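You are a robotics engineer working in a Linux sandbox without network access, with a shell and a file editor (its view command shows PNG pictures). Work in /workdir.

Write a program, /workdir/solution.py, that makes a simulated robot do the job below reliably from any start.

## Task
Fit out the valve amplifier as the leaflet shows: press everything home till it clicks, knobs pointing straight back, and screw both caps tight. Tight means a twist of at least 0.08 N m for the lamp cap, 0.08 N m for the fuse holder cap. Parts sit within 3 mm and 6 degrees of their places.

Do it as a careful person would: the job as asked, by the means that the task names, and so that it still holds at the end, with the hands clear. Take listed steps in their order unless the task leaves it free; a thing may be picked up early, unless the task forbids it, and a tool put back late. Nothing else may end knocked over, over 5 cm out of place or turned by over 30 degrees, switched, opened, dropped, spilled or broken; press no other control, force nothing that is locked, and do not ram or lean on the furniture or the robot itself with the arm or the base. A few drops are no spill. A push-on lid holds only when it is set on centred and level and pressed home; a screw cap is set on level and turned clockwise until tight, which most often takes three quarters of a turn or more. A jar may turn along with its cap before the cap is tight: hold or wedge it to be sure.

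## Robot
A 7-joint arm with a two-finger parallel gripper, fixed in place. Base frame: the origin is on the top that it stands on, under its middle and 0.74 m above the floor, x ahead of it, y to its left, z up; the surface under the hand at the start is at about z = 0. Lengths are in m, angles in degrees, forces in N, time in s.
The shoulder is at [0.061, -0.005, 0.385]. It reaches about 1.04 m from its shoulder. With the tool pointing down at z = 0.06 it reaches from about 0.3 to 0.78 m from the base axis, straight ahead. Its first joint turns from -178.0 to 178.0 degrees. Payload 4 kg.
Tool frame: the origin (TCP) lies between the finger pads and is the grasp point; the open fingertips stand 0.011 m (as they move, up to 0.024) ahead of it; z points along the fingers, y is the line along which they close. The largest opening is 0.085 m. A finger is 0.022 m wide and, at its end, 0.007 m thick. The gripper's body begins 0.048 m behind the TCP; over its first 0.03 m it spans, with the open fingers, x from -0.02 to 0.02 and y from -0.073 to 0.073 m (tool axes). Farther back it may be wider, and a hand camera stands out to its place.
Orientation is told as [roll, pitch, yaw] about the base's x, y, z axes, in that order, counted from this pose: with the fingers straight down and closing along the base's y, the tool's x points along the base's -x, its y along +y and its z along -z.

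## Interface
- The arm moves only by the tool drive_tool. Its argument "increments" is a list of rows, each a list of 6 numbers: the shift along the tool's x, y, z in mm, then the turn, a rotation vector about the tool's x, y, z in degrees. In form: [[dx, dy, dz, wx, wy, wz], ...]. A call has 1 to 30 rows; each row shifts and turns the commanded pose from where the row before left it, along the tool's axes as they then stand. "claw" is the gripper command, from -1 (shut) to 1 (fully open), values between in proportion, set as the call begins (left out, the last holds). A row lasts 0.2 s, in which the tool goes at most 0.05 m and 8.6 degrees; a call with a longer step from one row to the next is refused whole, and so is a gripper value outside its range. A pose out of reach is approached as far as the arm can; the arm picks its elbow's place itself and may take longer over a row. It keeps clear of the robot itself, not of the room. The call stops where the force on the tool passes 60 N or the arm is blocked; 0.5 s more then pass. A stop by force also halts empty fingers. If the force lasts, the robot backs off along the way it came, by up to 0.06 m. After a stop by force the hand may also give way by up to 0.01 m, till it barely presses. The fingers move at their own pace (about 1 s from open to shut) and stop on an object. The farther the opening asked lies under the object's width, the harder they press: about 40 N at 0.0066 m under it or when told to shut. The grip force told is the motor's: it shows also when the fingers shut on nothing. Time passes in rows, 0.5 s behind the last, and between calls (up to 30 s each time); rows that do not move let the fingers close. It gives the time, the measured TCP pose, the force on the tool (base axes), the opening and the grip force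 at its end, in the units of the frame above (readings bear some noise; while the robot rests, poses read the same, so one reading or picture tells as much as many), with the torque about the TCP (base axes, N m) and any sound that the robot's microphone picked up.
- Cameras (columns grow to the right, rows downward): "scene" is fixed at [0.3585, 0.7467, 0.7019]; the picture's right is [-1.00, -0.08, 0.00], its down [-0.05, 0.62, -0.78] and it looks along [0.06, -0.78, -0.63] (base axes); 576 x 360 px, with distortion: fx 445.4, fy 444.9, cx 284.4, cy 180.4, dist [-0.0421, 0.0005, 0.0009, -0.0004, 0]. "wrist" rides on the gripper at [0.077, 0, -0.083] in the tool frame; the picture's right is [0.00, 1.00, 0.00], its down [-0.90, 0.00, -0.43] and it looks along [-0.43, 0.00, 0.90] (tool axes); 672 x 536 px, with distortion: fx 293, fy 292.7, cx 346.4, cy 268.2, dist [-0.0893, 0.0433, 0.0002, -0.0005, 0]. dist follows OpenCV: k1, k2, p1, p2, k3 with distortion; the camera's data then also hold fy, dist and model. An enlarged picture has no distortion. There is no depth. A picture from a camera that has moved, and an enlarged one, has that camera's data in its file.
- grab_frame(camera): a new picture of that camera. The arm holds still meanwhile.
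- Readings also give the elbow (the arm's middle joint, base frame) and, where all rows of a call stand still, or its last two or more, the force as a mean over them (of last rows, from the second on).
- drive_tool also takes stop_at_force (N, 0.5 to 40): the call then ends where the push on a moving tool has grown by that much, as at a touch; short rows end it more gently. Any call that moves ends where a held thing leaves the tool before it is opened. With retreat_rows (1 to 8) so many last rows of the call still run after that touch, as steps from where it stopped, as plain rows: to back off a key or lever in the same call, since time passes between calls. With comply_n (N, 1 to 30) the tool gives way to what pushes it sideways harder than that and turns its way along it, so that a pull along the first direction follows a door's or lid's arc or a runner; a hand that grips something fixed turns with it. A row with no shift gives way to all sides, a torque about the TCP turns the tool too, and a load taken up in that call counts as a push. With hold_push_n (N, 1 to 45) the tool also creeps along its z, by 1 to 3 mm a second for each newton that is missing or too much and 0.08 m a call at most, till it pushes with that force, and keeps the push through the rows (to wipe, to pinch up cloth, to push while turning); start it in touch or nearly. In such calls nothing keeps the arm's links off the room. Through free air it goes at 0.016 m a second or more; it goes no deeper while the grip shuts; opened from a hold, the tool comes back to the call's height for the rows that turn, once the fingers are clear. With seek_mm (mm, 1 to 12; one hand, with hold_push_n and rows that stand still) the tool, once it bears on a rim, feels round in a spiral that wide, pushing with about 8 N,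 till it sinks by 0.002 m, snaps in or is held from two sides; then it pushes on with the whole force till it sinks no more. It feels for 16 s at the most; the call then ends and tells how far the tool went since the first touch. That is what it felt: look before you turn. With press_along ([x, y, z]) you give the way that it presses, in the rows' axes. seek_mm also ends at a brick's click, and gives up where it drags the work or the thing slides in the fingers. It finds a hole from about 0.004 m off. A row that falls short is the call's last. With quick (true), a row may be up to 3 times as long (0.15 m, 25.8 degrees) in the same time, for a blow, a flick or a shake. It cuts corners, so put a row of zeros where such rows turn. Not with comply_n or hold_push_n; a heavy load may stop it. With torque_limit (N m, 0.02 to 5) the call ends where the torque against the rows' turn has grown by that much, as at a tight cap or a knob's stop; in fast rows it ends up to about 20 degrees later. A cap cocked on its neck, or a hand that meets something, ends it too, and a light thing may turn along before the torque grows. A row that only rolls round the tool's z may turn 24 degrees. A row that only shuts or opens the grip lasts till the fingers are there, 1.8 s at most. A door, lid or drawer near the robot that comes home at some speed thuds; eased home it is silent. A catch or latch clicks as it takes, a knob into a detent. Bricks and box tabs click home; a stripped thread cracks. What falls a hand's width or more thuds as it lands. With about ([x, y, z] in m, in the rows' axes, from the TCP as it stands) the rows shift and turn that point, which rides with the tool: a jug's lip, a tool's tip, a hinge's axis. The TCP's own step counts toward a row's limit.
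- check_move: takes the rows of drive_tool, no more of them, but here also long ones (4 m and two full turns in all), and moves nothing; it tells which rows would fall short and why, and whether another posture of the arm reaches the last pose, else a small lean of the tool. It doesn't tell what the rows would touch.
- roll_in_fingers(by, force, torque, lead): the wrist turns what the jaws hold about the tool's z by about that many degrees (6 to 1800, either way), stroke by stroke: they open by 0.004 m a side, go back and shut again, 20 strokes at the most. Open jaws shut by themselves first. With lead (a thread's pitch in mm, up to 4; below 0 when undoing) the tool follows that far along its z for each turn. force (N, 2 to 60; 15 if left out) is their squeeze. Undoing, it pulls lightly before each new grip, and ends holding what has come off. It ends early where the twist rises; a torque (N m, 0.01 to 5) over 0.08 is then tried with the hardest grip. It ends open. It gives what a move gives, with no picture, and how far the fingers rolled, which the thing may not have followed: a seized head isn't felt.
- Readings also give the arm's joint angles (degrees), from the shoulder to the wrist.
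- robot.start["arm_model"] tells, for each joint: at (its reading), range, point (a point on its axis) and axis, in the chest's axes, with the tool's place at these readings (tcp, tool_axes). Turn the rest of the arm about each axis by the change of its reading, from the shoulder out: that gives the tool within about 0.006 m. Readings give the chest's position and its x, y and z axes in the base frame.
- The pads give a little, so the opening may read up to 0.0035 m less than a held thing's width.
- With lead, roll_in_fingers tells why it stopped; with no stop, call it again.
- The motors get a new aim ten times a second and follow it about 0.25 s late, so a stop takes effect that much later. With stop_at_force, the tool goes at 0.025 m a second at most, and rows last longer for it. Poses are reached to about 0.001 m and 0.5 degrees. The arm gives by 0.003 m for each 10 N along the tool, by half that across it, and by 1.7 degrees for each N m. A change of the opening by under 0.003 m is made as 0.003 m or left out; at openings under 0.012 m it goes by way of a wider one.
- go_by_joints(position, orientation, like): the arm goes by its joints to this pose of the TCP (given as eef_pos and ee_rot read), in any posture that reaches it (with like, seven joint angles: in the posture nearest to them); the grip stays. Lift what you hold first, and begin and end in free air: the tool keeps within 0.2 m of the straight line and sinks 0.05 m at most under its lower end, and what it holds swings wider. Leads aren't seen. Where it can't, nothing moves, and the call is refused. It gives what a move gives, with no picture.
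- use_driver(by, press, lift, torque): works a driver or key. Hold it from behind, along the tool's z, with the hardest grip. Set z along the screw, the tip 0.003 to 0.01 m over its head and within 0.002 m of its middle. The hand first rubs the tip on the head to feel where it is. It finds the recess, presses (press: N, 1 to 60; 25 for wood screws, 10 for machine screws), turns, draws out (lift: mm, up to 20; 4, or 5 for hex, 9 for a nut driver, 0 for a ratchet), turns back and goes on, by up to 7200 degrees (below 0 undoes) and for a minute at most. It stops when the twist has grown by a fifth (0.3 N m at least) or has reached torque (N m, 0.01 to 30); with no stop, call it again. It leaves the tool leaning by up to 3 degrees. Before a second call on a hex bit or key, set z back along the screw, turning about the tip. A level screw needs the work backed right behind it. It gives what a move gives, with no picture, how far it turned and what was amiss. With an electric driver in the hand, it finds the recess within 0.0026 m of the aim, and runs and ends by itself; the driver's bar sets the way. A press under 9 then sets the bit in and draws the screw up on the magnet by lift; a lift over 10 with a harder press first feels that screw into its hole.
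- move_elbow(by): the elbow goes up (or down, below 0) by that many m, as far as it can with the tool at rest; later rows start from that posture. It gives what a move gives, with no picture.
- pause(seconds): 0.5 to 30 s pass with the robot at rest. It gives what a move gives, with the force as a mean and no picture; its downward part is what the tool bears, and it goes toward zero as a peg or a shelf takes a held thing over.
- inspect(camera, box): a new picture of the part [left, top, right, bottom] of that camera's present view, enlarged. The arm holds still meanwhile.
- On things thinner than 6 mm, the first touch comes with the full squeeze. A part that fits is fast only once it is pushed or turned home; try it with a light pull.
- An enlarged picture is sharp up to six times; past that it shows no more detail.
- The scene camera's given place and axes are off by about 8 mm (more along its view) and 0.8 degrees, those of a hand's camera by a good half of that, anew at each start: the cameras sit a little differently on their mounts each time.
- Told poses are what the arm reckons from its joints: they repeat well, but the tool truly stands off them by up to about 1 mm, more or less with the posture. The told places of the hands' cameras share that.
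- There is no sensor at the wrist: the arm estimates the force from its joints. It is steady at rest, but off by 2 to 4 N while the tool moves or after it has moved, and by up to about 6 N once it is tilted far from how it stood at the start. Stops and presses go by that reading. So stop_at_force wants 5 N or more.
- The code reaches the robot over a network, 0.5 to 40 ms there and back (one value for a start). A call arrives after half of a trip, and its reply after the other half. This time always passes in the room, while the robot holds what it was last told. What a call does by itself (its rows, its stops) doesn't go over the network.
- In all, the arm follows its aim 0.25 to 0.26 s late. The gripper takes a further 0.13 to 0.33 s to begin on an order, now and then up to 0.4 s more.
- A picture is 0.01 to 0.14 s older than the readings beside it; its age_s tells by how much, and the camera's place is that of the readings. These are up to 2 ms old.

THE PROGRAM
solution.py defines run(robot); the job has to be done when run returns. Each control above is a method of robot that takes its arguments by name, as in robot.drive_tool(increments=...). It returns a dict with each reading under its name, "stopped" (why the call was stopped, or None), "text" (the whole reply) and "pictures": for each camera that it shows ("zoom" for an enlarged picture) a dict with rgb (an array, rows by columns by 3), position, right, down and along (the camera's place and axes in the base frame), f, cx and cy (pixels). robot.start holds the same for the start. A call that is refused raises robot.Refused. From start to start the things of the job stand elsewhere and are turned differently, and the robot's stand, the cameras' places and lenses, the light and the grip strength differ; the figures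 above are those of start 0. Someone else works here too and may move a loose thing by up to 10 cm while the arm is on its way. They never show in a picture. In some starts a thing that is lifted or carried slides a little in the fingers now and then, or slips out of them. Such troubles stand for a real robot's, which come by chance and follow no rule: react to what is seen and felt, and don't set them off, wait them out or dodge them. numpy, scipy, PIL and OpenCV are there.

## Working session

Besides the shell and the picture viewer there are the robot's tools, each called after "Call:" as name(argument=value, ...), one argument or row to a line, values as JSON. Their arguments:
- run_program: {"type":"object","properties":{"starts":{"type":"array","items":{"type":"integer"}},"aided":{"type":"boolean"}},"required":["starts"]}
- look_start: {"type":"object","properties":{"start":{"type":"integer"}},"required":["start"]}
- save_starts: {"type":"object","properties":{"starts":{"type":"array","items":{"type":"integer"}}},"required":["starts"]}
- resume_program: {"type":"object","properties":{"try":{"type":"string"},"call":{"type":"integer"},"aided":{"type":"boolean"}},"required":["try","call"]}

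Start 0 reads:
time: 0.0
eef_pos: [0.4929, 0.2454, 0.2784]
ee_rot: [-0.1, 0.2, 0.2]
ft_force: [0.0, 0.1, 0.0]
ft_torque: [-0.01, 0.01, 0.0]
width: 0.0853
gripper_force: 0.1
joint angles: [14.5, 34.6, -24.2, 86.3, 15.2, 62.5, 138.1]
elbow: [0.2909, 0.054, 0.7321]
chest position: [0.0001, -0.0001, 0.3848]
chest axes: [[1.0, 0.0002, 0.0], [-0.0002, 1.0, 0.0], [0.0, 0.0, 1.0]]
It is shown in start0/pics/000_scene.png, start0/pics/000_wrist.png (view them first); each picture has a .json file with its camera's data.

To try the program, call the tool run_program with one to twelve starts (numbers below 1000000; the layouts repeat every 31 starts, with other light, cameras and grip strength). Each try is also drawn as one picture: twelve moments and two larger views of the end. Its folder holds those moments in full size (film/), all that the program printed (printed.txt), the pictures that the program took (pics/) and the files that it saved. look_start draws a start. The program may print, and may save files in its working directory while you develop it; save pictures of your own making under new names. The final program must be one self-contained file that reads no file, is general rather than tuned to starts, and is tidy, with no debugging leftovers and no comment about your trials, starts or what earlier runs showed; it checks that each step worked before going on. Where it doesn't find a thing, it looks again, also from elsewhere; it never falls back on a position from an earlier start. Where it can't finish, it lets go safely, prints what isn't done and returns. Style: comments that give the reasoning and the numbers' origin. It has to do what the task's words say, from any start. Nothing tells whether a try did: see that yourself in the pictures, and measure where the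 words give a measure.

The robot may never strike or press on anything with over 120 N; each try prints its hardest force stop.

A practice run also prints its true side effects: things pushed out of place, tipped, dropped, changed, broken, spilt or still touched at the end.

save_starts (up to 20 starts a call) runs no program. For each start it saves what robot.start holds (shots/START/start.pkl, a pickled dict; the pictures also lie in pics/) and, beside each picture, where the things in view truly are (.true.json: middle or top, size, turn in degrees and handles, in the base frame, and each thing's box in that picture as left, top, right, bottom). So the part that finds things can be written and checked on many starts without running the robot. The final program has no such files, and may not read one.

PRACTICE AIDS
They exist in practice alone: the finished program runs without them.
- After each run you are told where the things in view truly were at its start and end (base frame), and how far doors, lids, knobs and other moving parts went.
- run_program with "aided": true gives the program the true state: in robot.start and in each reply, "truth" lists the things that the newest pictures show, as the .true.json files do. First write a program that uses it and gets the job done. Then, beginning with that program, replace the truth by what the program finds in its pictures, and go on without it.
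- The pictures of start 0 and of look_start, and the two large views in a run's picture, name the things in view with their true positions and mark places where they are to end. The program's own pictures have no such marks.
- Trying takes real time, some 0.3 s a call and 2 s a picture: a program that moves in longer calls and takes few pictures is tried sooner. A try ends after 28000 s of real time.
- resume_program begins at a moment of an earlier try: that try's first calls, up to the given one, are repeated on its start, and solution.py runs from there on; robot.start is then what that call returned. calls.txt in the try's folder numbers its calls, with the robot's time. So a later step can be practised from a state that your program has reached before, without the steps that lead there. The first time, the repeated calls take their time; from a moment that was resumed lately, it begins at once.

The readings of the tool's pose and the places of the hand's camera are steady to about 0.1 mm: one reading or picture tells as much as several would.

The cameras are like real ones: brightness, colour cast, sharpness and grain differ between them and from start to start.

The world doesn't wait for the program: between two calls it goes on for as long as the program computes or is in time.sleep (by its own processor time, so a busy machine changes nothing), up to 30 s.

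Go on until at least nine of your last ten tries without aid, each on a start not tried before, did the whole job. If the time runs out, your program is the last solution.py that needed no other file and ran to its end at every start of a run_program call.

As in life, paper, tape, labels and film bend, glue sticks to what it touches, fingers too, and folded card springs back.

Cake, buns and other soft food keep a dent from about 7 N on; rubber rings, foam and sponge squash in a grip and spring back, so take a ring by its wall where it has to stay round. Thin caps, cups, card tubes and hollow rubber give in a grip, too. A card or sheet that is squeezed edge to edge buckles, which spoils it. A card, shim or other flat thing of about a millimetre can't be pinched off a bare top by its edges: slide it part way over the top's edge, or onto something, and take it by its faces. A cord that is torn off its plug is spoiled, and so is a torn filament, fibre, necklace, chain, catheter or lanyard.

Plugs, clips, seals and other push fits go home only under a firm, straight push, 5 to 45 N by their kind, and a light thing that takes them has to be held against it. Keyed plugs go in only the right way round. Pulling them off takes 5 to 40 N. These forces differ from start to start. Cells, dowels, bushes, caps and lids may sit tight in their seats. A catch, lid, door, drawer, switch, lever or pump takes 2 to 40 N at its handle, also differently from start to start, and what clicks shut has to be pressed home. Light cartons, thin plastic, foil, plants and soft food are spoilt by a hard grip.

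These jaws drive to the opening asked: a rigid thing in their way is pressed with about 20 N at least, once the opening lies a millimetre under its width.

```bash
cd /workdir; ls -laR . | head -50; cat start0/pics/*.json; nproc; free -g
```

```text
.:
total 16
drwxr-xr-x  4 agent agent 4096 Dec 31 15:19 .
drwxr-xr-x 22 root  root  4096 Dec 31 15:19 ..
drwxr-xr-x  2 agent agent 4096 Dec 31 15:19 pics
drwxr-xr-x  3 agent agent 4096 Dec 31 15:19 start0

./pics:
total 8
drwxr-xr-x 2 agent agent 4096 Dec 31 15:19 .
drwxr-xr-x 4 agent agent 4096 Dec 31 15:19 ..

./start0:
total 12
drwxr-xr-x 3 agent agent 4096 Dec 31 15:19 .
drwxr-xr-x 4 agent agent 4096 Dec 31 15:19 ..
drwxr-xr-x 2 agent agent 4096 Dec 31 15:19 pics

./start0/pics:
total 836
drwxr-xr-x 2 agent agent   4096 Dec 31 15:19 .
drwxr-xr-x 3 agent agent   4096 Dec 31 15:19 ..
-rw-r--r-- 1 agent agent    278 Jan  1  1970 000_scene.json
-rw-r--r-- 1 agent agent 323230 Jan  1  1970 000_scene.png
-rw-r--r-- 1 agent agent    273 Jan  1  1970 000_wrist.json
-rw-r--r-- 1 agent agent 514917 Jan  1  1970 000_wrist.png
{"position": [0.3585, 0.7467, 0.7019], "right": [-0.9968, -0.0796, 0.0], "down": [-0.0498, 0.6234, -0.7803], "along": [0.0621, -0.7778, -0.6254], "f": 445.4, "cx": 284.4, "cy": 180.4, "fy": 444.9, "dist": [-0.0421, 0.0005, 0.0009, -0.0004, 0], "model": "radial", "age_s": 0.086}{"position": [0.4154, 0.2459, 0.3615], "right": [-0.0032, 1.0, -0.0005], "down": [0.9039, 0.003, 0.4276], "along": [0.4276, 0.001, -0.9039], "f": 293.0, "cx": 346.4, "cy": 268.2, "fy": 292.7, "dist": [-0.0893, 0.0433, 0.0002, -0.0005, 0], "model": "radial", "age_s": 0.087}2
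               total        used        free      shared  buff/cache   available
Mem:               3           0           3           0           0           3
Swap:              0           0           0
```

View /workdir/start0/pics/000_scene.png

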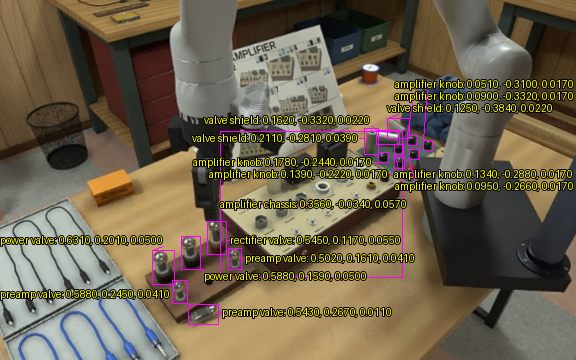

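View /workdir/start0/pics/000_wrist.png

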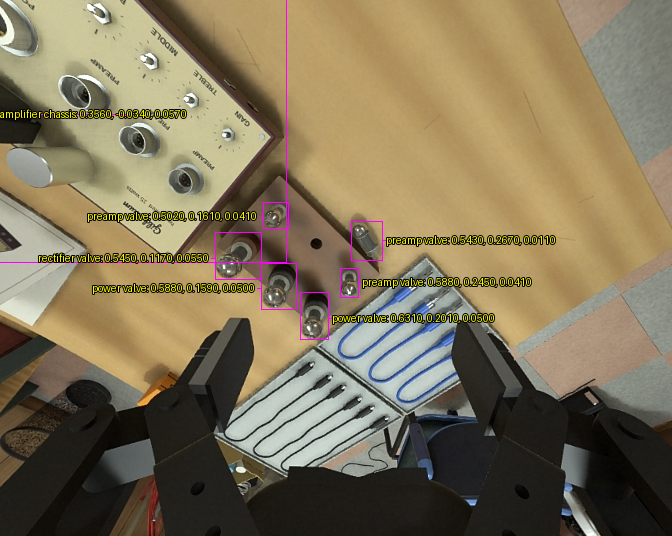

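Call:
save_starts(
  starts=[0,1,2,3,4,5,6,7,8,9,10,11,12,13,14,15],
)

```text
shots/0: start.pkl, pics/000_scene.true.json, pics/000_wrist.true.json
shots/1: start.pkl, pics/000_scene.true.json, pics/000_wrist.true.json
shots/2: start.pkl, pics/000_scene.true.json, pics/000_wrist.true.json
shots/3: start.pkl, pics/000_scene.true.json, pics/000_wrist.true.json
shots/4: start.pkl, pics/000_scene.true.json, pics/000_wrist.true.json
shots/5: start.pkl, pics/000_scene.true.json, pics/000_wrist.true.json
shots/6: start.pkl, pics/000_scene.true.json, pics/000_wrist.true.json
shots/7: start.pkl, pics/000_scene.true.json, pics/000_wrist.true.json
shots/8: start.pkl, pics/000_scene.true.json, pics/000_wrist.true.json
shots/9: start.pkl, pics/000_scene.true.json, pics/000_wrist.true.json
shots/10: start.pkl, pics/000_scene.true.json, pics/000_wrist.true.json
shots/11: start.pkl, pics/000_scene.true.json, pics/000_wrist.true.json
shots/12: start.pkl, pics/000_scene.true.json, pics/000_wrist.true.json
shots/13: start.pkl, pics/000_scene.true.json, pics/000_wrist.true.json
shots/14: start.pkl, pics/000_scene.true.json, pics/000_wrist.true.json
shots/15: start.pkl, pics/000_scene.true.json, pics/000_wrist.true.json
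```

Call:
save_starts(
  starts=[16,17,18,19,20,21,22,23,24,25,26,27,28,29,30],
)

```text
shots/16: start.pkl, pics/000_scene.true.json, pics/000_wrist.true.json
shots/17: start.pkl, pics/000_scene.true.json, pics/000_wrist.true.json
shots/18: start.pkl, pics/000_scene.true.json, pics/000_wrist.true.json
shots/19: start.pkl, pics/000_scene.true.json, pics/000_wrist.true.json
shots/20: start.pkl, pics/000_scene.true.json, pics/000_wrist.true.json
shots/21: start.pkl, pics/000_scene.true.json, pics/000_wrist.true.json
shots/22: start.pkl, pics/000_scene.true.json, pics/000_wrist.true.json
shots/23: start.pkl, pics/000_scene.true.json, pics/000_wrist.true.json
shots/24: start.pkl, pics/000_scene.true.json, pics/000_wrist.true.json
shots/25: start.pkl, pics/000_scene.true.json, pics/000_wrist.true.json
shots/26: start.pkl, pics/000_scene.true.json, pics/000_wrist.true.json
shots/27: start.pkl, pics/000_scene.true.json, pics/000_wrist.true.json
shots/28: start.pkl, pics/000_scene.true.json, pics/000_wrist.true.json
shots/29: start.pkl, pics/000_scene.true.json, pics/000_wrist.true.json
shots/30: start.pkl, pics/000_scene.true.json, pics/000_wrist.true.json
```

```bash
cd /workdir; ls -la shots/0 shots/0/pics; cat shots/0/pics/000_scene.true.json; echo; python3 -c "
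import pickle
d=pickle.load(open('shots/0/start.pkl','rb'))
for k,v in d.items():
    if k=='pictures':
        for c,p in v.items(): print(c,{a:(b if a!='rgb' else b.shape) for a,b in p.items()})
    else: print(k,v)
import cv2,scipy,numpy,sys;print(cv2.__version__,scipy.__version__,numpy.__version__,sys.version)
"; pip list 2>/dev/null; which gcc g++ cc
```

```text
shots/0:
total 1680
drwxr-xr-x  3 agent agent    4096 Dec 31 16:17 .
drwxr-xr-x 33 agent agent    4096 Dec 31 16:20 ..
drwxr-xr-x  2 agent agent    4096 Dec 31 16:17 pics
-rw-r--r--  1 agent agent 1705551 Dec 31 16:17 start.pkl

shots/0/pics:
total 836
drwxr-xr-x 2 agent agent   4096 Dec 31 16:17 .
drwxr-xr-x 3 agent agent   4096 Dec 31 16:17 ..
-rw-r--r-- 1 agent agent    278 Jan  1  1970 000_scene.json
-rw-r--r-- 1 agent agent 305933 Jan  1  1970 000_scene.png
-rw-r--r-- 1 agent agent   2836 Jan  1  1970 000_scene.true.json
-rw-r--r-- 1 agent agent    273 Jan  1  1970 000_wrist.json
-rw-r--r-- 1 agent agent 523949 Jan  1  1970 000_wrist.png
-rw-r--r-- 1 agent agent   2575 Jan  1  1970 000_wrist.true.json
{"time_s": 0.0, "things": [{"name": "amplifier chassis", "centre": [0.356, -0.034, 0.057], "size": [0.38, 0.2, 0.114], "yaw": -135.0, "tilt": 0, "foot_top_z": [0.0, 0.114], "box": [220, 131, 402, 277]}, {"name": "preamp valve", "centre": [0.588, 0.245, 0.041], "size": [0.021, 0.021, 0.055], "yaw": -136.0, "tilt": 0, "foot_top_z": [0.013, 0.068], "box": [172, 280, 187, 303]}, {"name": "valve shield", "centre": [0.211, -0.281, 0.039], "size": [0.029, 0.029, 0.062], "yaw": -135.0, "tilt": 0, "foot_top_z": [0.008, 0.07], "box": [364, 128, 378, 154]}, {"name": "preamp valve", "centre": [0.543, 0.267, 0.011], "size": [0.021, 0.021, 0.055], "yaw": -145.0, "tilt": 90, "foot_top_z": [0.0, 0.021], "box": [188, 304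, 218, 324]}, {"name": "valve shield", "centre": [0.162, -0.332, 0.022], "size": [0.029, 0.029, 0.062], "yaw": 73.0, "tilt": 89, "foot_top_z": [0.004, 0.04], "box": [376, 130, 399, 144]}, {"name": "preamp valve", "centre": [0.502, 0.161, 0.041], "size": [0.021, 0.021, 0.055], "yaw": -136.0, "tilt": 0, "foot_top_z": [0.013, 0.068], "box": [228, 248, 241, 269]}, {"name": "valve shield", "centre": [0.125, -0.384, 0.022], "size": [0.029, 0.029, 0.062], "yaw": -146.0, "tilt": 89, "foot_top_z": [0.004, 0.04], "box": [387, 118, 409, 138]}, {"name": "power valve", "centre": [0.631, 0.201, 0.05], "size": [0.032, 0.032, 0.081], "yaw": -136.0, "tilt": 0, "foot_top_z": [0.009, 0.09], "box": [152, 250, 174, 284]}, {"name": "power valve", "centre": [0.588, 0.159, 0.05], "size": [0.032, 0.032, 0.081], "yaw": -136.0, "tilt": 0, "foot_top_z": [0.009, 0.09], "box": [181, 236, 200, 269]}, {"name": "rectifier valve", "centre": [0.545, 0.117, 0.055], "size": [0.032, 0.032, 0.091], "yaw": -136.0, "tilt": 0, "foot_top_z": [0.009, 0.1], "box": [207, 221, 226, 254]}, {"name": "amplifier knob", "centre": [0.178, -0.244, 0.017], "size": [0.021, 0.021, 0.018], "yaw": -115.0, "tilt": 0, "foot_top_z": [0.008, 0.026], "box": [378, 152, 388, 162]}, {"name": "amplifier knob", "centre": [0.134, -0.288, 0.017], "size": [0.021, 0.021, 0.018], "yaw": -170.0, "tilt": 0, "foot_top_z": [0.008, 0.026], "box": [394, 144, 403, 154]}, {"name": "amplifier knob", "centre": [0.09, -0.332, 0.017], "size": [0.021, 0.021, 0.018], "yaw": -85.0, "tilt": 0, "foot_top_z": [0.008, 0.026], "box": [407, 135, 417, 145]}, {"name": "amplifier knob", "centre": [0.139, -0.222, 0.017], "size": [0.021, 0.021, 0.018], "yaw": -145.0, "tilt": 0, "foot_top_z": [0.008, 0.026], "box": [394, 157, 404, 168]}, {"name": "amplifier knob", "centre":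 [0.095, -0.266, 0.017], "size": [0.021, 0.021, 0.018], "yaw": -105.0, "tilt": 0, "foot_top_z": [0.008, 0.026], "box": [409, 149, 419, 159]}, {"name": "amplifier knob", "centre": [0.051, -0.31, 0.017], "size": [0.021, 0.021, 0.018], "yaw": 170.0, "tilt": 0, "foot_top_z": [0.008, 0.026], "box": [423, 140, 432, 150]}]}
stopped None
text time: 0.0
eef_pos: [0.4929, 0.2454, 0.2784]
ee_rot: [-0.1, 0.2, 0.2]
ft_force: [0.0, 0.1, 0.0]
ft_torque: [-0.01, 0.01, 0.0]
width: 0.0853
gripper_force: 0.1
joint angles: [14.5, 34.6, -24.2, 86.3, 15.2, 62.5, 138.1]
elbow: [0.2909, 0.054, 0.7321]
chest position: [0.0001, -0.0001, 0.3848]
chest axes: [[1.0, 0.0002, 0.0], [-0.0002, 1.0, 0.0], [0.0, 0.0, 1.0]]
time 0.0
eef_pos [0.4929, 0.2454, 0.2784]
ee_rot [-0.1, 0.2, 0.2]
ft_force [0.0, 0.1, 0.0]
ft_torque [-0.01, 0.01, 0.0]
width 0.0853
gripper_force 0.1
joint angles [14.5, 34.6, -24.2, 86.3, 15.2, 62.5, 138.1]
elbow [0.2909, 0.054, 0.7321]
chest position [0.0001, -0.0001, 0.3848]
chest axes [[1.0, 0.0002, 0.0], [-0.0002, 1.0, 0.0], [0.0, 0.0, 1.0]]
scene {'position': array([0.3585, 0.7467, 0.7019]), 'right': array([-0.9968, -0.0796,  0.    ]), 'down': array([-0.0498,  0.6234, -0.7803]), 'along': array([ 0.0621, -0.7778, -0.6254]), 'f': 445.4, 'cx': 284.4, 'cy': 180.4, 'fy': 444.9, 'dist': array([-0.0421,  0.0005,  0.0009, -0.0004,  0.    ]), 'model': 'radial', 'age_s': 0.086, 'rgb': (360, 576, 3)}
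wrist {'position': array([0.4154, 0.2459, 0.3615]), 'right': array([-3.2e-03,  1.0e+00, -5.0e-04]), 'down': array([0.9039, 0.003 , 0.4276]), 'along': array([ 0.4276,  0.001 , -0.9039]), 'f': 293.0, 'cx': 346.4, 'cy': 268.2, 'fy': 292.7, 'dist': array([-0.0893,  0.0433,  0.0002, -0.0005,  0.    ]), 'model': 'radial', 'age_s': 0.087, 'rgb': (536, 672, 3)}
arm_model {'at': [14.54, 34.65, -24.24, 86.33, 15.19, 62.48, 138.09], 'range': [[-175.0, 175.0], [-126.0, 126.0], [-175.0, 175.0], [2.0, 145.0], [-175.0, 175.0], [-117.0, 117.0], [-175.0, 175.0]], 'point': [[0.06, 0.0, -0.1283], [0.0613, -0.0052, 0.0], [0.1787, 0.0187, 0.1731], [0.291, 0.0538, 0.3477], [0.4244, 0.1826, 0.2523], [0.4938, 0.2456, 0.2031], [0.4932, 0.2456, 0.0356]], 'axis': [[0.0, 0.0, 1.0], [-0.2511, 0.968, 0.0], [-0.5503, -0.1427, -0.8227], [-0.5559, 0.7978, 0.2334], [-0.657, -0.5937, 0.4647], [-0.6699, 0.7424, 0.0014], [0.0031, 0.001, 1.0]], 'slides': [False, False, False, False, False, False, False], 'tcp': [0.4927, 0.2455, -0.1064], 'tool_axes': [[-1.0, -0.0027, 0.0032], [-0.0027, 1.0, -0.001], [-0.0031, -0.001, -1.0]]}
4.12.0 1.16.1 2.3.5 3.13.15 (main, Aug  5 2026, 12:25:43) [GCC 15.3.0]which: no gcc in (/usr/local/sbin:/usr/local/bin:/usr/sbin:/usr/bin:/sbin:/bin)
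which: no g++ in (/usr/local/sbin:/usr/local/bin:/usr/sbin:/usr/bin:/sbin:/bin)
which: no cc in (/usr/local/sbin:/usr/local/bin:/usr/sbin:/usr/bin:/sbin:/bin)
```

View /workdir/shots/0/pics/000_scene.png

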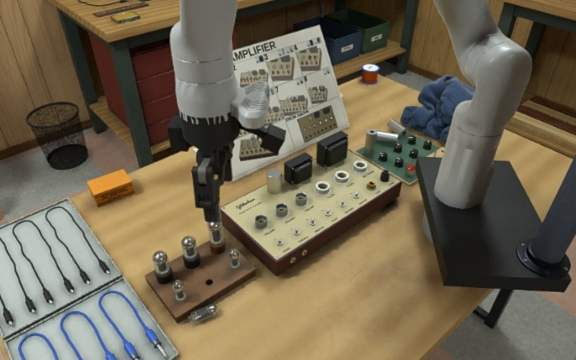

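```bash
cd /workdir; mkdir -p dev view; cat > dev/sheet.py <<'E'
import cv2,numpy as np,sys
def sheet(files,out,cols=3,scale=1,labels=None):
    ims=[cv2.imread(f) if isinstance(f,str) else f for f in files]
    ims=[cv2.resize(i,None,fx=scale,fy=scale,interpolation=cv2.INTER_AREA if scale<1 else cv2.INTER_CUBIC) for i in ims]
    h=max(i.shape[0] for i in ims);w=max(i.shape[1] for i in ims)
    rows=(len(ims)+cols-1)//cols
    S=np.zeros((rows*h,cols*w,3),np.uint8)
    for k,i in enumerate(ims):
        i=i.copy()
        if i.ndim==2: i=cv2.cvtColor(i,cv2.COLOR_GRAY2BGR)
        if labels: cv2.putText(i,str(labels[k]),(3,14),0,0.5,(0,255,255),1)
        S[k//cols*h:k//cols*h+i.shape[0],k%cols*w:k%cols*w+i.shape[1]]=i
    cv2.imwrite(out,S)
if __name__=='__main__':
    a=sys.argv
    sheet(a[4:],a[1],int(a[2]),float(a[3]),[f.split('/')[-1][:-4] for f in a[4:]])
E
cd dev; python3 -c "
from sheet import *
for j in range(3):
    r=range(j*12,min(31,j*12+12))
    sheet([f'../shots/{i}/pics/000_scene.png' for i in r],f'../view/scenes{j}.png',3,1,list(r))
import json,pickle
for i in range(31):
    d=pickle.load(open(f'../shots/{i}/start.pkl','rb'))
    t=json.load(open(f'../shots/{i}/pics/000_scene.true.json'))['things']
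    c=[x for x in t if 'chassis' in x['name']][0]
    print(i,d['eef_pos'],d['ee_rot'],c['centre'],c['size'],c['yaw'],len(t),'lying',[x['name'] for x in t if x['tilt']>20],d['scene']['position'],d['arm_model']['point'][1],d['chest position'])
"
```

```text
Traceback (most recent call last):
  File "<string>", line 11, in <module>
    print(i,d['eef_pos'],d['ee_rot'],c['centre'],c['size'],c['yaw'],len(t),'lying',[x['name'] for x in t if x['tilt']>20],d['scene']['position'],d['arm_model']['point'][1],d['chest position'])
                                                                                                                          ~^^^^^^^^^
KeyError: 'scene'
```

View /workdir/view/scenes0.png

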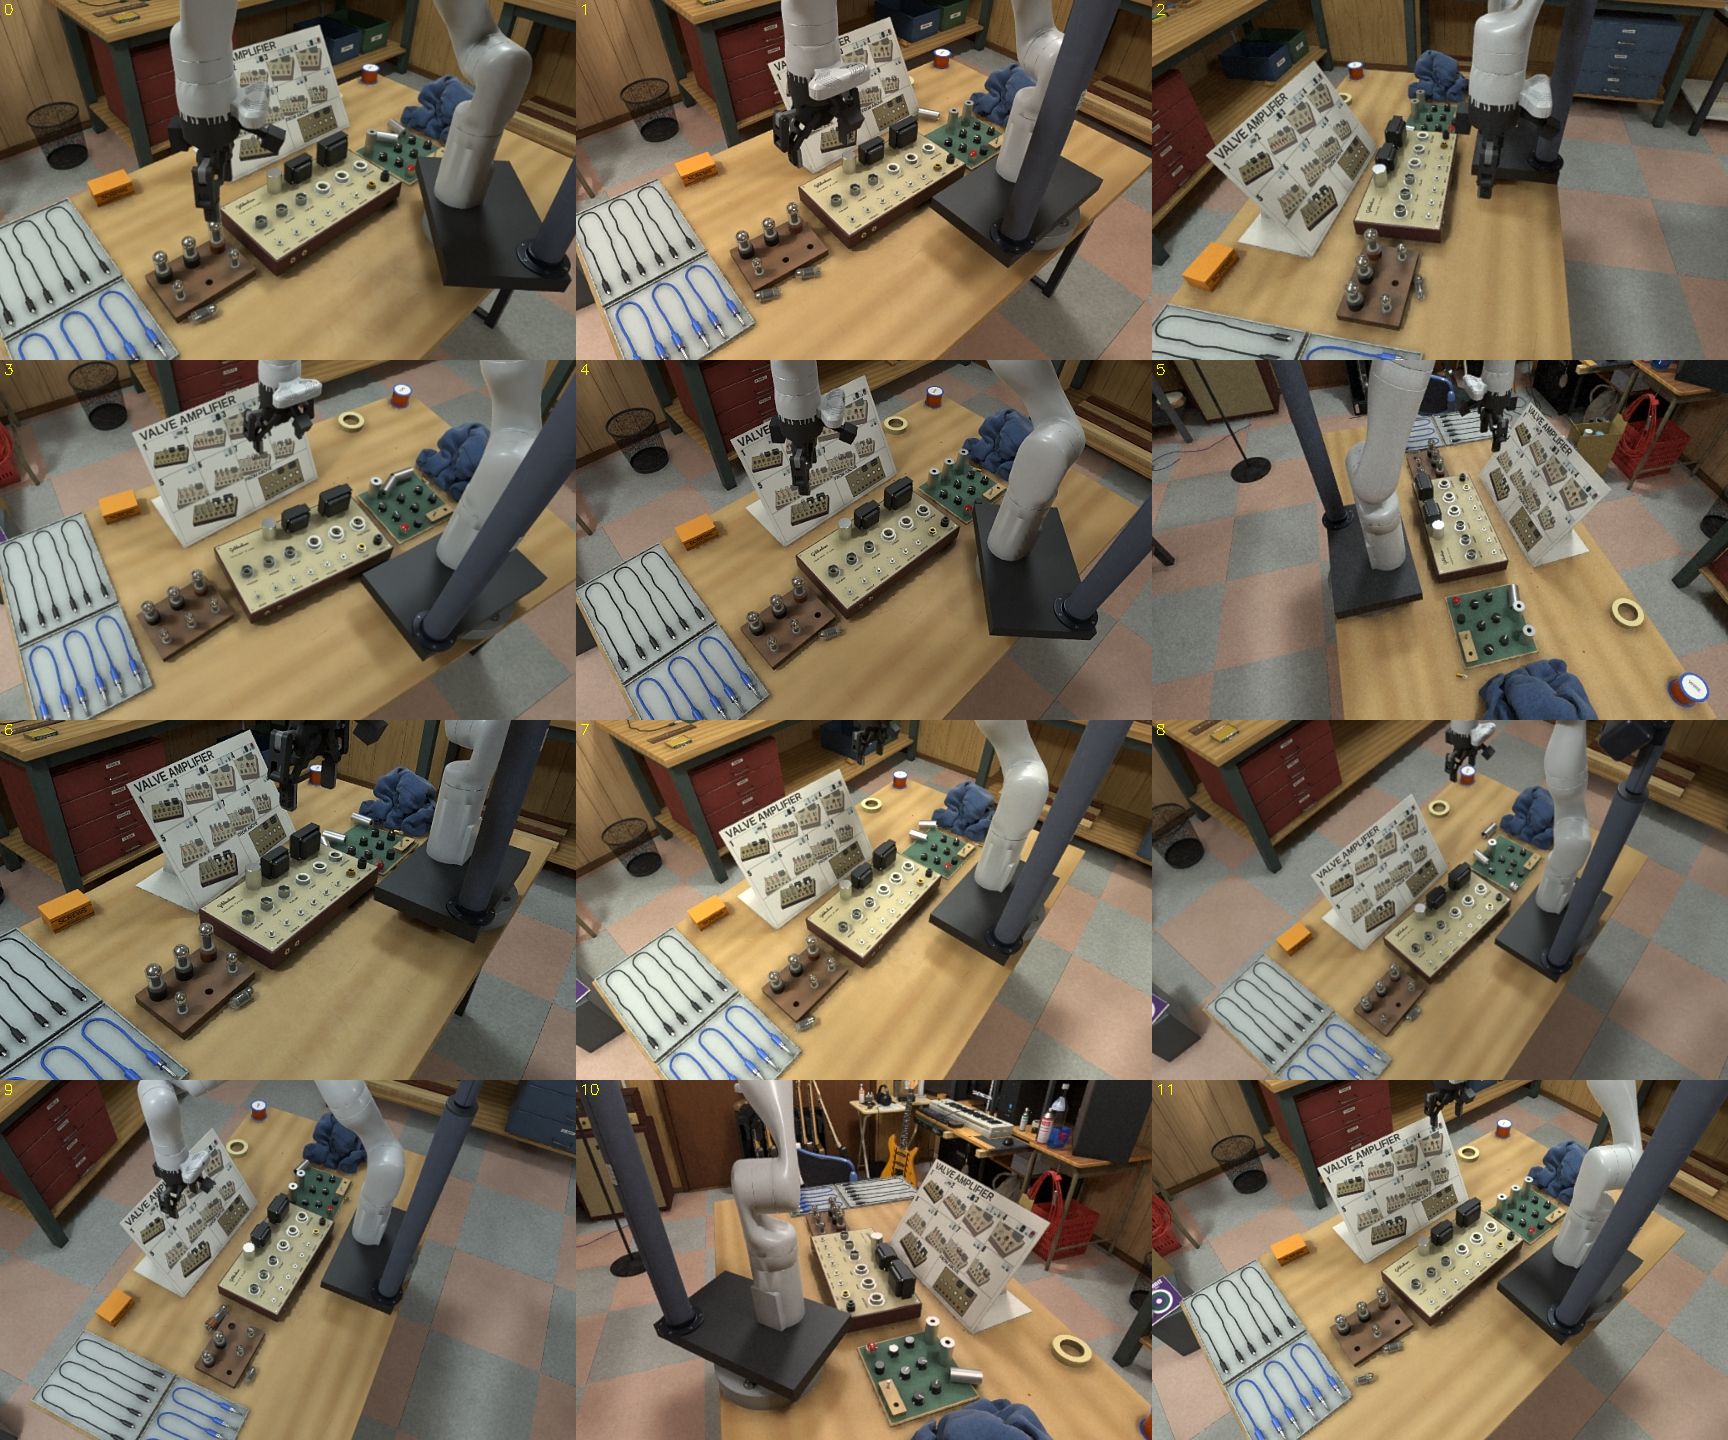

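```bash
cd /workdir/dev; python3 -c "
import json,pickle
for i in range(31):
    d=pickle.load(open(f'../shots/{i}/start.pkl','rb'))
    t=json.load(open(f'../shots/{i}/pics/000_scene.true.json'))['things']
    c=[x for x in t if 'chassis' in x['name']][0]
    print(i,d['eef_pos'],d['ee_rot'],c['centre'],c['size'],c['yaw'],len(t),'lying',[x['name'] for x in t if x['tilt']>20],d['pictures']['scene']['position'],d['arm_model']['point'][1],d['chest position'],d['chest axes'][0])
names={}
for i in range(31):
  for cam in ('scene','wrist'):
    for x in json.load(open(f'../shots/{i}/pics/000_{cam}.true.json'))['things']:
        names.setdefault(x['name'],set()).add(tuple(x['size']))
print(names)
"
```

```text
0 [0.4929, 0.2454, 0.2784] [-0.1, 0.2, 0.2] [0.356, -0.034, 0.057] [0.38, 0.2, 0.114] -135.0 16 lying ['preamp valve', 'valve shield', 'valve shield'] [0.3585 0.7467 0.7019] [0.0613, -0.0052, 0.0] [0.0001, -0.0001, 0.3848] [1.0, 0.0002, 0.0]
1 [0.171, 0.4565, 0.3279] [0.1, 0.0, 0.0] [0.28, 0.21, 0.057] [0.38, 0.2, 0.114] -90.0 16 lying ['valve shield', 'preamp valve', 'preamp valve'] [-0.2837  0.747   0.7539] [0.0651, -0.0017, 0.0] [0.0, 0.0001, 0.3849] [1.0, -0.0002, 0.0]
2 [0.0804, 0.4527, 0.278] [0.0, 0.0, -0.1] [0.274, 0.21, 0.057] [0.38, 0.2, 0.114] -88.0 16 lying ['valve shield', 'preamp valve'] [0.079  0.9187 0.6905] [0.0653, -0.0009, 0.0] [0.0, -0.0, 0.3848] [1.0, -0.0002, 0.0]
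3 [0.3819, 0.2736, 0.298] [0.0, 0.0, 0.0] [0.27, 0.267, 0.057] [0.38, 0.2, 0.114] -92.0 16 lying ['valve shield', 'valve shield'] [-0.2116  0.6218  0.8942] [0.0628, -0.0046, 0.0] [-0.0001, 0.0001, 0.3848] [1.0, -0.0002, 0.0]
4 [0.5057, 0.0158, 0.3123] [0.0, -0.1, 0.0] [0.355, -0.035, 0.057] [0.38, 0.2, 0.114] -136.0 16 lying ['preamp valve'] [0.372  0.5994 0.8487] [0.0567, -0.0042, 0.0] [0.0001, -0.0001, 0.385] [1.0, 0.0, 0.0]
5 [0.3888, 0.1808, 0.28] [0.0, 0.0, 0.0] [0.284, 0.126, 0.057] [0.38, 0.2, 0.114] 89.0 16 lying ['preamp valve', 'valve shield'] [ 0.0457 -0.5414  0.8161] [0.0603, -0.0054, 0.0] [0.0001, -0.0, 0.3847] [1.0, -0.0002, 0.0]
6 [0.14, 0.4384, 0.3757] [0.1, 0.0, 0.0] [0.287, 0.262, 0.057] [0.38, 0.2, 0.114] -91.0 16 lying ['valve shield', 'preamp valve', 'valve shield', 'valve shield'] [-0.1882  0.9193  0.6306] [0.0652, -0.0014, 0.0] [-0.0001, -0.0, 0.3846] [1.0, -0.0002, 0.0]
7 [0.5403, -0.0563, 0.2829] [0.0, 0.0, -0.1] [0.288, 0.216, 0.057] [0.38, 0.2, 0.114] -89.0 16 lying ['preamp valve', 'valve shield', 'valve shield', 'valve shield'] [-0.1265  0.7663  0.798 ] [0.0619, -0.005, 0.0] [-0.0, 0.0001, 0.3846] [1.0, -0.0002, 0.0]
8 [0.4451, -0.0554, 0.3719] [0.0, 0.1, 0.0] [0.287, 0.215, 0.057] [0.38, 0.2, 0.114] -96.0 16 lying ['valve shield', 'preamp valve', 'valve shield'] [-0.1654  0.8384  1.2575] [0.0627, -0.0046, 0.0] [0.0001, -0.0001, 0.3848] [1.0, -0.0002, 0.0]
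9 [0.4858, 0.2761, 0.32] [0.0, 0.0, 0.0] [0.284, 0.147, 0.057] [0.38, 0.2, 0.114] -93.0 16 lying ['preamp valve', 'valve shield', 'rectifier valve'] [-0.0371  0.8555  1.1907] [0.0617, -0.0051, 0.0] [0.0001, -0.0, 0.3848] [1.0, -0.0002, 0.0]
10 [0.4981, 0.3388, 0.3035] [-0.1, 0.0, 0.1] [0.346, -0.035, 0.057] [0.38, 0.2, 0.114] -137.0 16 lying ['valve shield'] [-0.3946 -0.4049  0.6408] [0.0629, -0.0045, 0.0] [0.0, 0.0001, 0.3848] [1.0, 0.0, 0.0]
11 [0.544, 0.0182, 0.2809] [0.1, -0.3, -0.1] [0.282, 0.212, 0.057] [0.38, 0.2, 0.114] -87.0 16 lying ['preamp valve', 'preamp valve'] [-0.1539  0.6717  0.858 ] [0.0572, -0.0046, 0.0] [0.0, 0.0003, 0.3847] [1.0, -0.0002, 0.0]
12 [0.4936, 0.2129, 0.2685] [0.0, -0.1, 0.0] [0.274, 0.158, 0.057] [0.38, 0.2, 0.114] -91.0 16 lying ['preamp valve', 'valve shield', 'preamp valve', 'valve shield'] [-0.1717  0.6687  0.9124] [0.0605, -0.0054, 0.0] [-0.0, -0.0001, 0.385] [1.0, -0.0002, 0.0]
13 [0.4212, 0.258, 0.3272] [0.0, 0.0, 0.0] [0.28, 0.16, 0.057] [0.38, 0.2, 0.114] -90.0 16 lying ['valve shield', 'preamp valve', 'valve shield'] [-0.1451  0.5723  0.9173] [0.0622, -0.0049, 0.0] [-0.0002, 0.0002, 0.3848] [1.0, -0.0002, 0.0]
14 [0.1417, 0.4198, 0.2988] [0.0, 0.0, 0.0] [0.28, 0.16, 0.057] [0.38, 0.2, 0.114] -90.0 16 lying ['preamp valve', 'valve shield', 'preamp valve', 'preamp valve', 'valve shield'] [-0.3605 -0.7573  0.9913] [0.0652, -0.0014, 0.0] [-0.0, -0.0001, 0.3848] [1.0, -0.0002, 0.0]
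15 [0.2938, 0.4343, 0.3614] [0.1, 0.0, 0.0] [0.283, 0.224, 0.057] [0.38, 0.2, 0.114] -89.0 16 lying ['valve shield'] [-0.2491  0.7281  0.7442] [0.0647, -0.0026, 0.0] [0.0001, 0.0, 0.3847] [1.0, -0.0002, 0.0]
16 [0.2844, 0.3417, 0.302] [0.0, -0.1, 0.0] [0.28, 0.21, 0.057] [0.38, 0.2, 0.114] -90.0 16 lying ['valve shield', 'preamp valve'] [-0.2135  0.6475  0.8354] [0.0642, -0.0034, 0.0] [-0.0, 0.0, 0.3847] [1.0, 0.0, 0.0]
17 [0.5265, -0.1347, 0.3418] [0.0, 0.0, 0.0] [0.343, -0.056, 0.057] [0.38, 0.2, 0.114] -134.0 16 lying ['valve shield', 'preamp valve', 'valve shield', 'preamp valve', 'valve shield'] [0.3504 0.5201 0.936 ] [0.0612, -0.0052, 0.0] [-0.0001, -0.0, 0.385] [1.0, 0.0, 0.0]
18 [0.5293, 0.3303, 0.2744] [0.0, 0.0, 0.0] [0.352, -0.043, 0.057] [0.38, 0.2, 0.114] -130.0 16 lying ['valve shield', 'valve shield'] [0.2856 0.5904 0.8536] [0.0626, -0.0047, 0.0] [-0.0002, -0.0001, 0.3848] [1.0, 0.0002, 0.0]
19 [0.5243, -0.1446, 0.3517] [0.0, -0.1, 0.0] [0.318, -0.02, 0.057] [0.38, 0.2, 0.114] -134.0 16 lying ['valve shield', 'preamp valve'] [0.4902 0.6896 0.7377] [0.061, -0.0053, 0.0] [-0.0, 0.0001, 0.385] [1.0, 0.0, 0.0]
20 [0.1533, 0.5061, 0.2929] [0.1, 0.0, -0.1] [0.28, 0.21, 0.057] [0.38, 0.2, 0.114] -90.0 16 lying ['valve shield', 'preamp valve'] [-0.4178 -0.3959  1.1034] [0.0652, -0.0014, 0.0] [-0.0001, -0.0001, 0.3847] [1.0, -0.0002, 0.0]
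21 [0.2702, 0.3712, 0.372] [-0.1, 0.0, -0.1] [0.28, 0.21, 0.057] [0.38, 0.2, 0.114] -90.0 16 lying ['valve shield', 'valve shield', 'preamp valve'] [-0.2412  0.9885  1.049 ] [0.0645, -0.0029, 0.0] [-0.0, 0.0001, 0.3849] [1.0, -0.0002, 0.0]
22 [0.4432, 0.2873, 0.3762] [0.0, 0.0, 0.0] [0.283, 0.174, 0.057] [0.38, 0.2, 0.114] -91.0 16 lying ['preamp valve', 'valve shield', 'valve shield'] [-0.1558 -0.3424  0.8678] [0.0626, -0.0047, 0.0] [-0.0001, 0.0001, 0.3847] [1.0, -0.0002, 0.0]
23 [0.4977, 0.1945, 0.3713] [0.0, 0.1, 0.0] [0.291, 0.119, 0.057] [0.38, 0.2, 0.114] -90.0 16 lying ['preamp valve'] [-0.4991 -0.6983  0.7956] [0.0603, -0.0054, 0.0] [0.0, -0.0, 0.3848] [1.0, -0.0002, 0.0]
24 [0.1981, 0.4148, 0.3639] [0.0, 0.1, -0.1] [0.289, 0.226, 0.057] [0.38, 0.2, 0.114] -89.0 16 lying ['valve shield', 'preamp valve', 'valve shield'] [-0.2419  0.7864  0.6751] [0.065, -0.0021, 0.0] [-0.0001, 0.0001, 0.3847] [1.0, -0.0002, 0.0]
25 [0.336, 0.2829, 0.2908] [0.0, 0.1, 0.0] [0.425, 0.027, 0.057] [0.38, 0.2, 0.114] -138.0 16 lying ['valve shield', 'valve shield', 'preamp valve', 'valve shield'] [-0.4904 -0.0849  1.1364] [0.0634, -0.0042, 0.0] [0.0001, -0.0004, 0.3848] [1.0, 0.0002, 0.0]
26 [0.4589, 0.028, 0.3683] [-0.1, -0.1, -0.1] [0.28, 0.21, 0.057] [0.38, 0.2, 0.114] -90.0 16 lying ['preamp valve', 'valve shield', 'preamp valve', 'valve shield', 'power valve', 'rectifier valve'] [-0.1702  0.8591  1.2313] [0.0562, -0.0038, 0.0] [0.0, 0.0001, 0.3848] [1.0, -0.0002, 0.0]
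27 [0.5038, -0.203, 0.3337] [0.0, 0.0, 0.0] [0.417, 0.021, 0.057] [0.38, 0.2, 0.114] -135.0 16 lying ['preamp valve', 'valve shield', 'preamp valve', 'valve shield', 'valve shield'] [0.4663 0.6732 0.9148] [0.0598, -0.0054, 0.0] [0.0, 0.0, 0.3849] [1.0, 0.0002, 0.0]
28 [0.4507, 0.3029, 0.3722] [-0.1, 0.1, -0.1] [0.28, 0.21, 0.057] [0.38, 0.2, 0.114] -90.0 16 lying ['valve shield', 'preamp valve'] [-0.3337  0.7014  0.687 ] [0.0629, -0.0045, 0.0] [-0.0001, -0.0001, 0.3849] [1.0, -0.0002, 0.0]
29 [0.2561, 0.3818, 0.3665] [0.0, 0.0, -0.1] [0.28, 0.21, 0.057] [0.38, 0.2, 0.114] -90.0 16 lying ['valve shield'] [-0.0461  0.8839  0.6805] [0.0647, -0.0026, 0.0] [-0.0001, 0.0, 0.3849] [1.0, -0.0002, 0.0]
30 [0.5591, 0.0425, 0.2861] [0.0, 0.0, -0.1] [0.408, 0.011, 0.057] [0.38, 0.2, 0.114] -133.0 16 lying ['preamp valve', 'preamp valve', 'valve shield'] [0.5923 0.8134 1.2274] [0.0576, -0.0048, 0.0] [0.0001, -0.0, 0.3848] [1.0, 0.0002, 0.0]
{'amplifier chassis': {(0.38, 0.2, 0.114)}, 'preamp valve': {(0.021, 0.021, 0.055)}, 'valve shield': {(0.029, 0.029, 0.062)}, 'power valve': {(0.032, 0.032, 0.081)}, 'rectifier valve': {(0.032, 0.032, 0.091)}, 'amplifier knob': {(0.021, 0.021, 0.018)}, 'mains fuse': {(0.006, 0.006, 0.032)}, 'amplifier leaflet': {(0.42, 0.193, 0.265)}, 'lamp cap': {(0.023, 0.023, 0.03)}}
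```

View /workdir/view/scenes1.png

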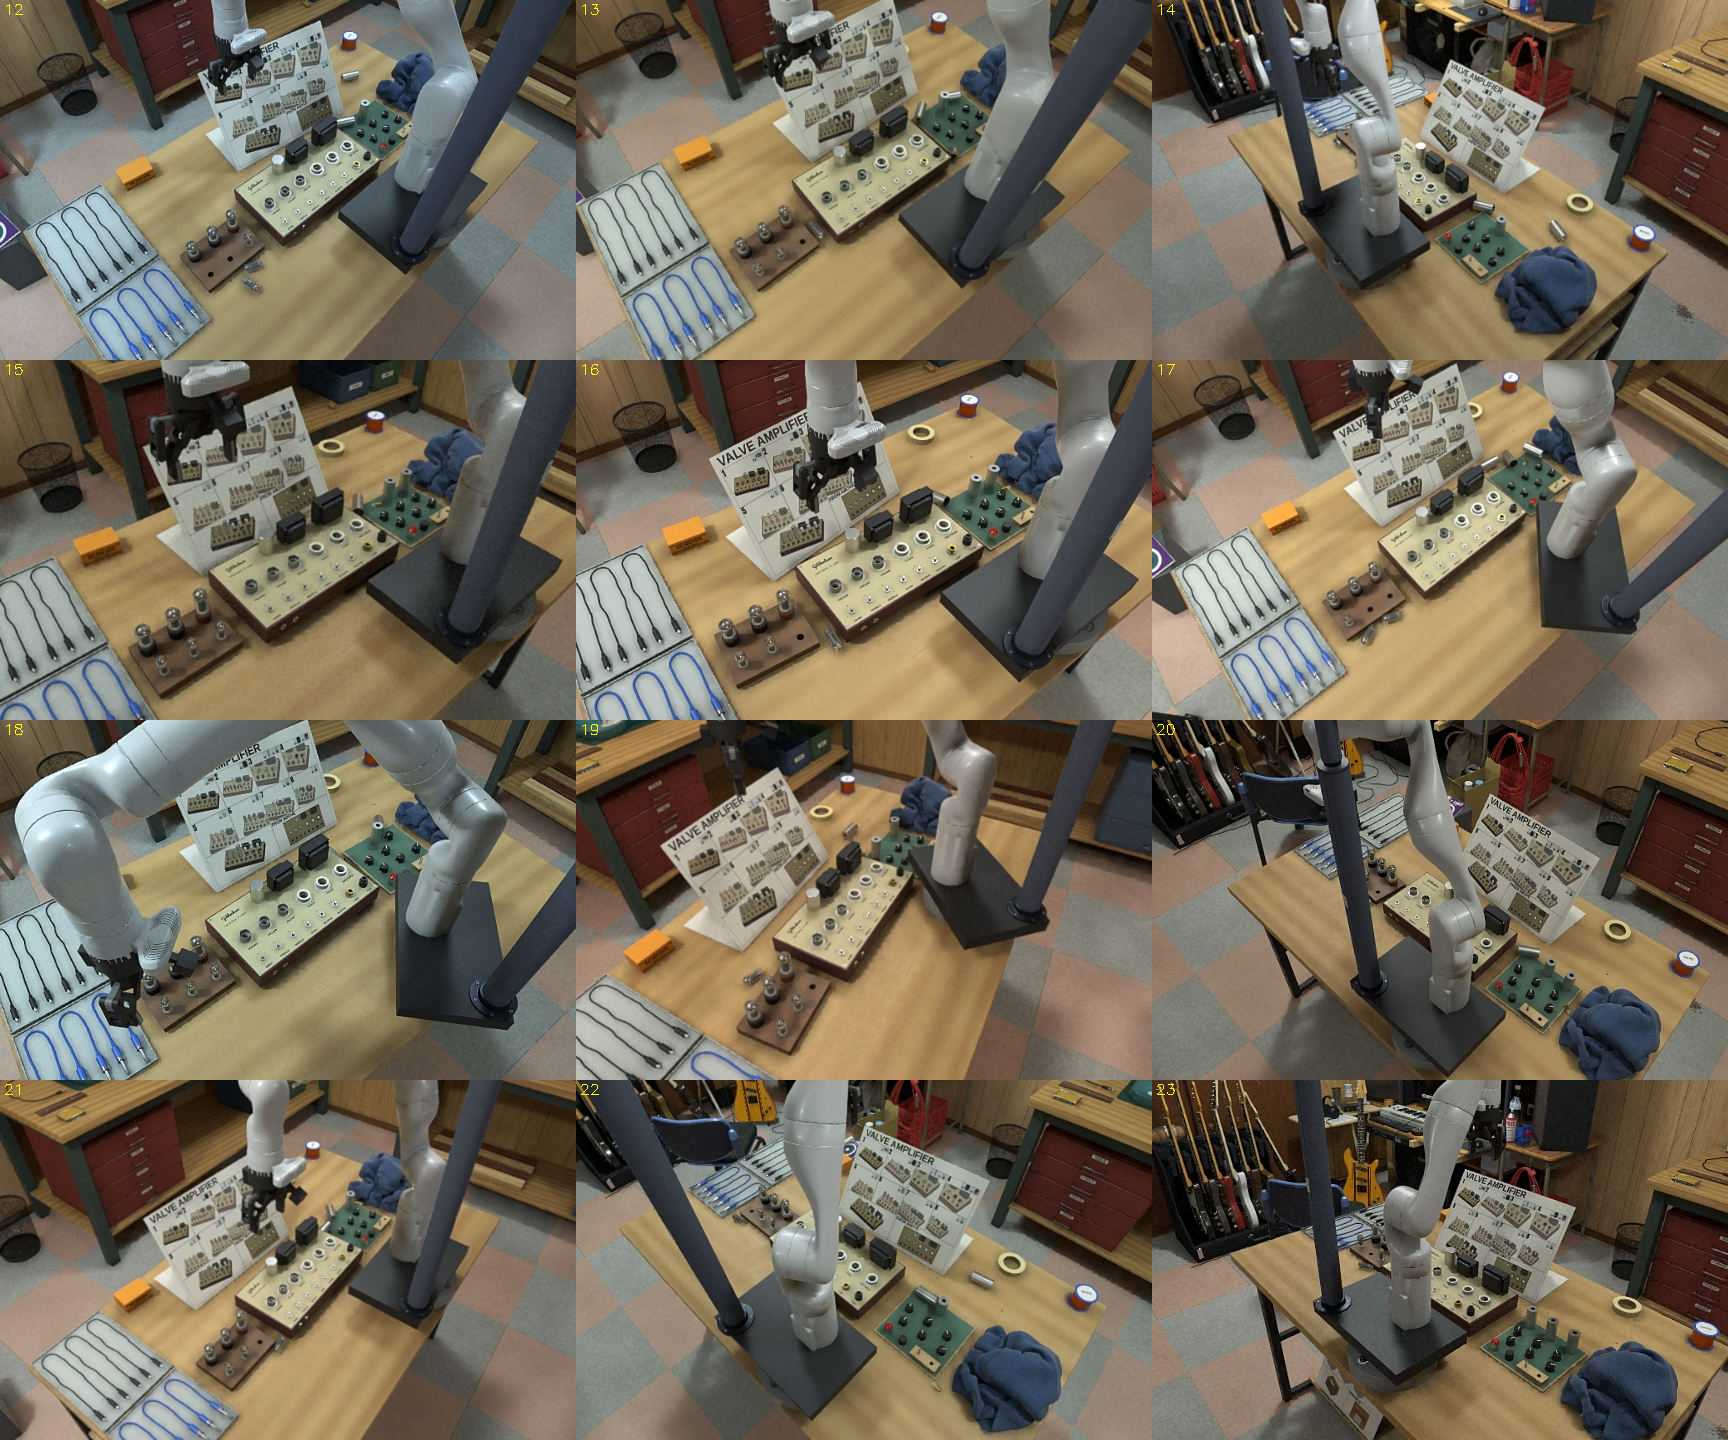

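View /workdir/view/scenes2.png

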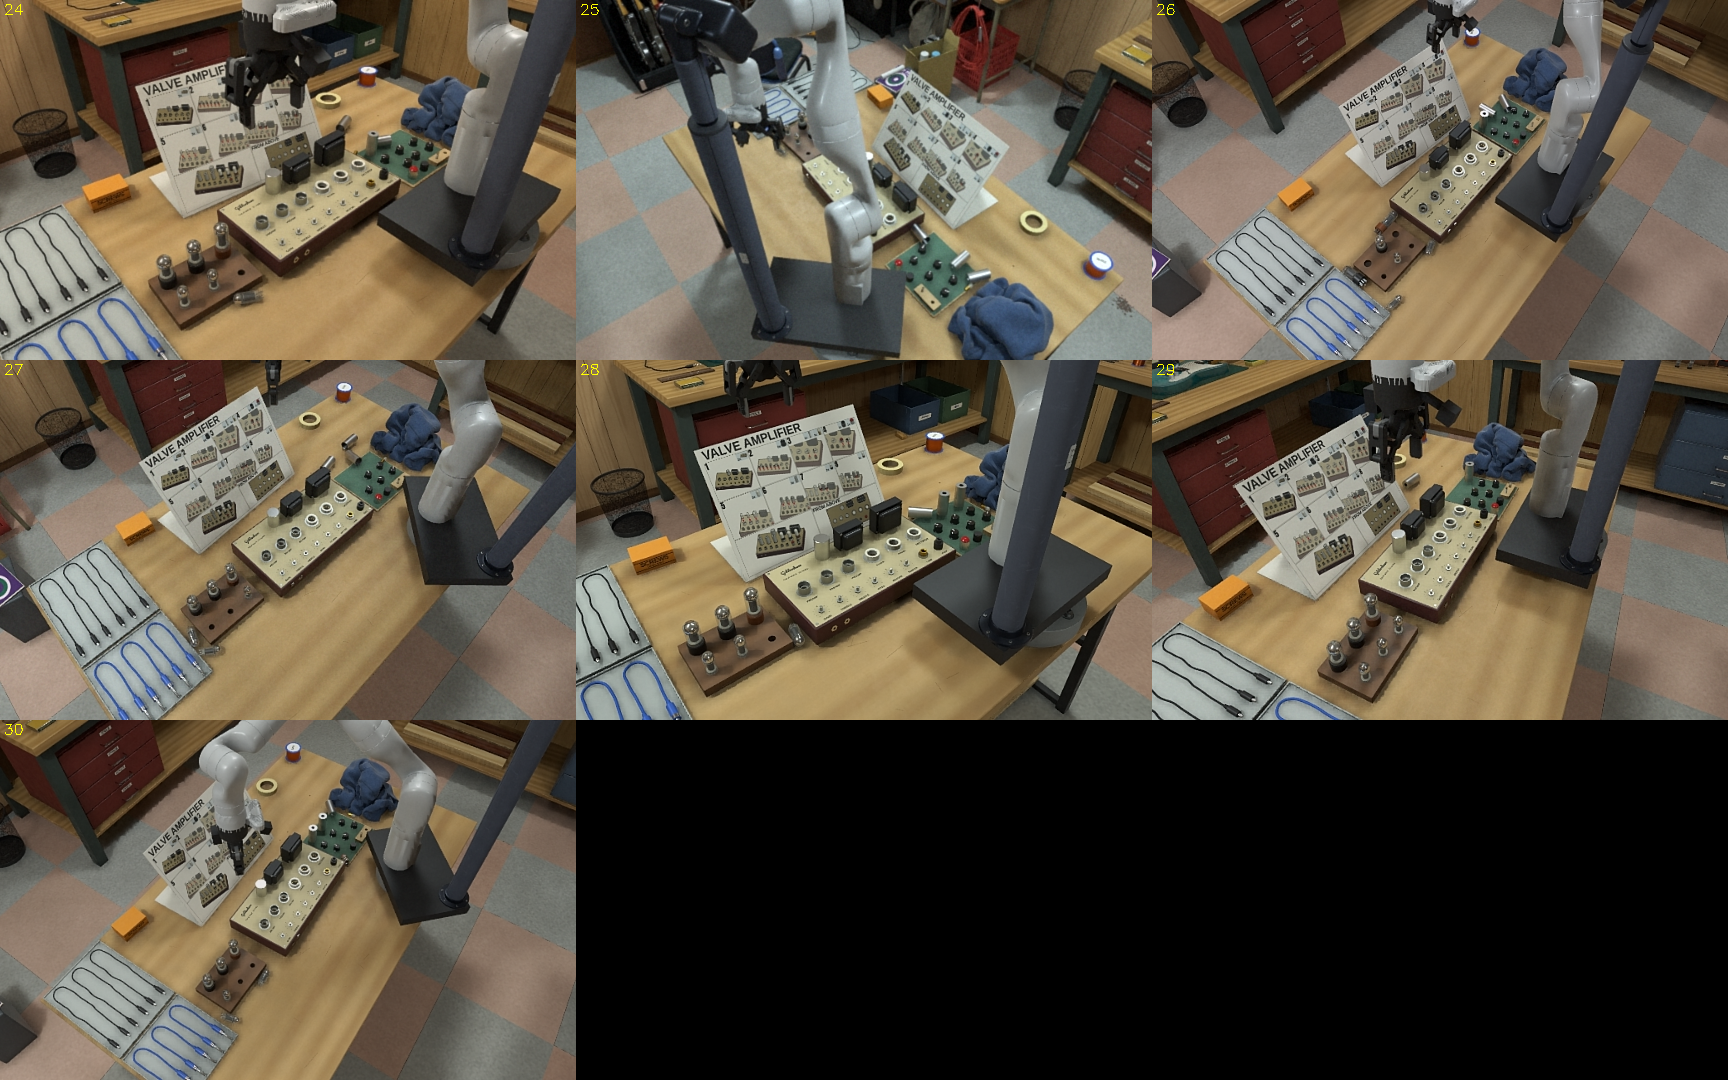

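```bash
cd /workdir; cat > solution.py <<'E'
import numpy as np, pickle
def run(robot):
    print([a for a in dir(robot) if not a.startswith('_')])
    print(robot.start.keys())
    print(robot.start.get('truth'))
    for box in ([115,40,320,225],[115,50,220,140],[200,40,310,130],[130,120,240,225],[220,110,325,190],[180,130,400,290],[320,110,420,200]):
        r=robot.inspect(camera='scene',box=box)
        p=r['pictures']['zoom']
        print({k:(v if k!='rgb' else v.shape) for k,v in p.items()})
    print(r['text'])
    print(r.keys())
E
```

```text
(no output)
```

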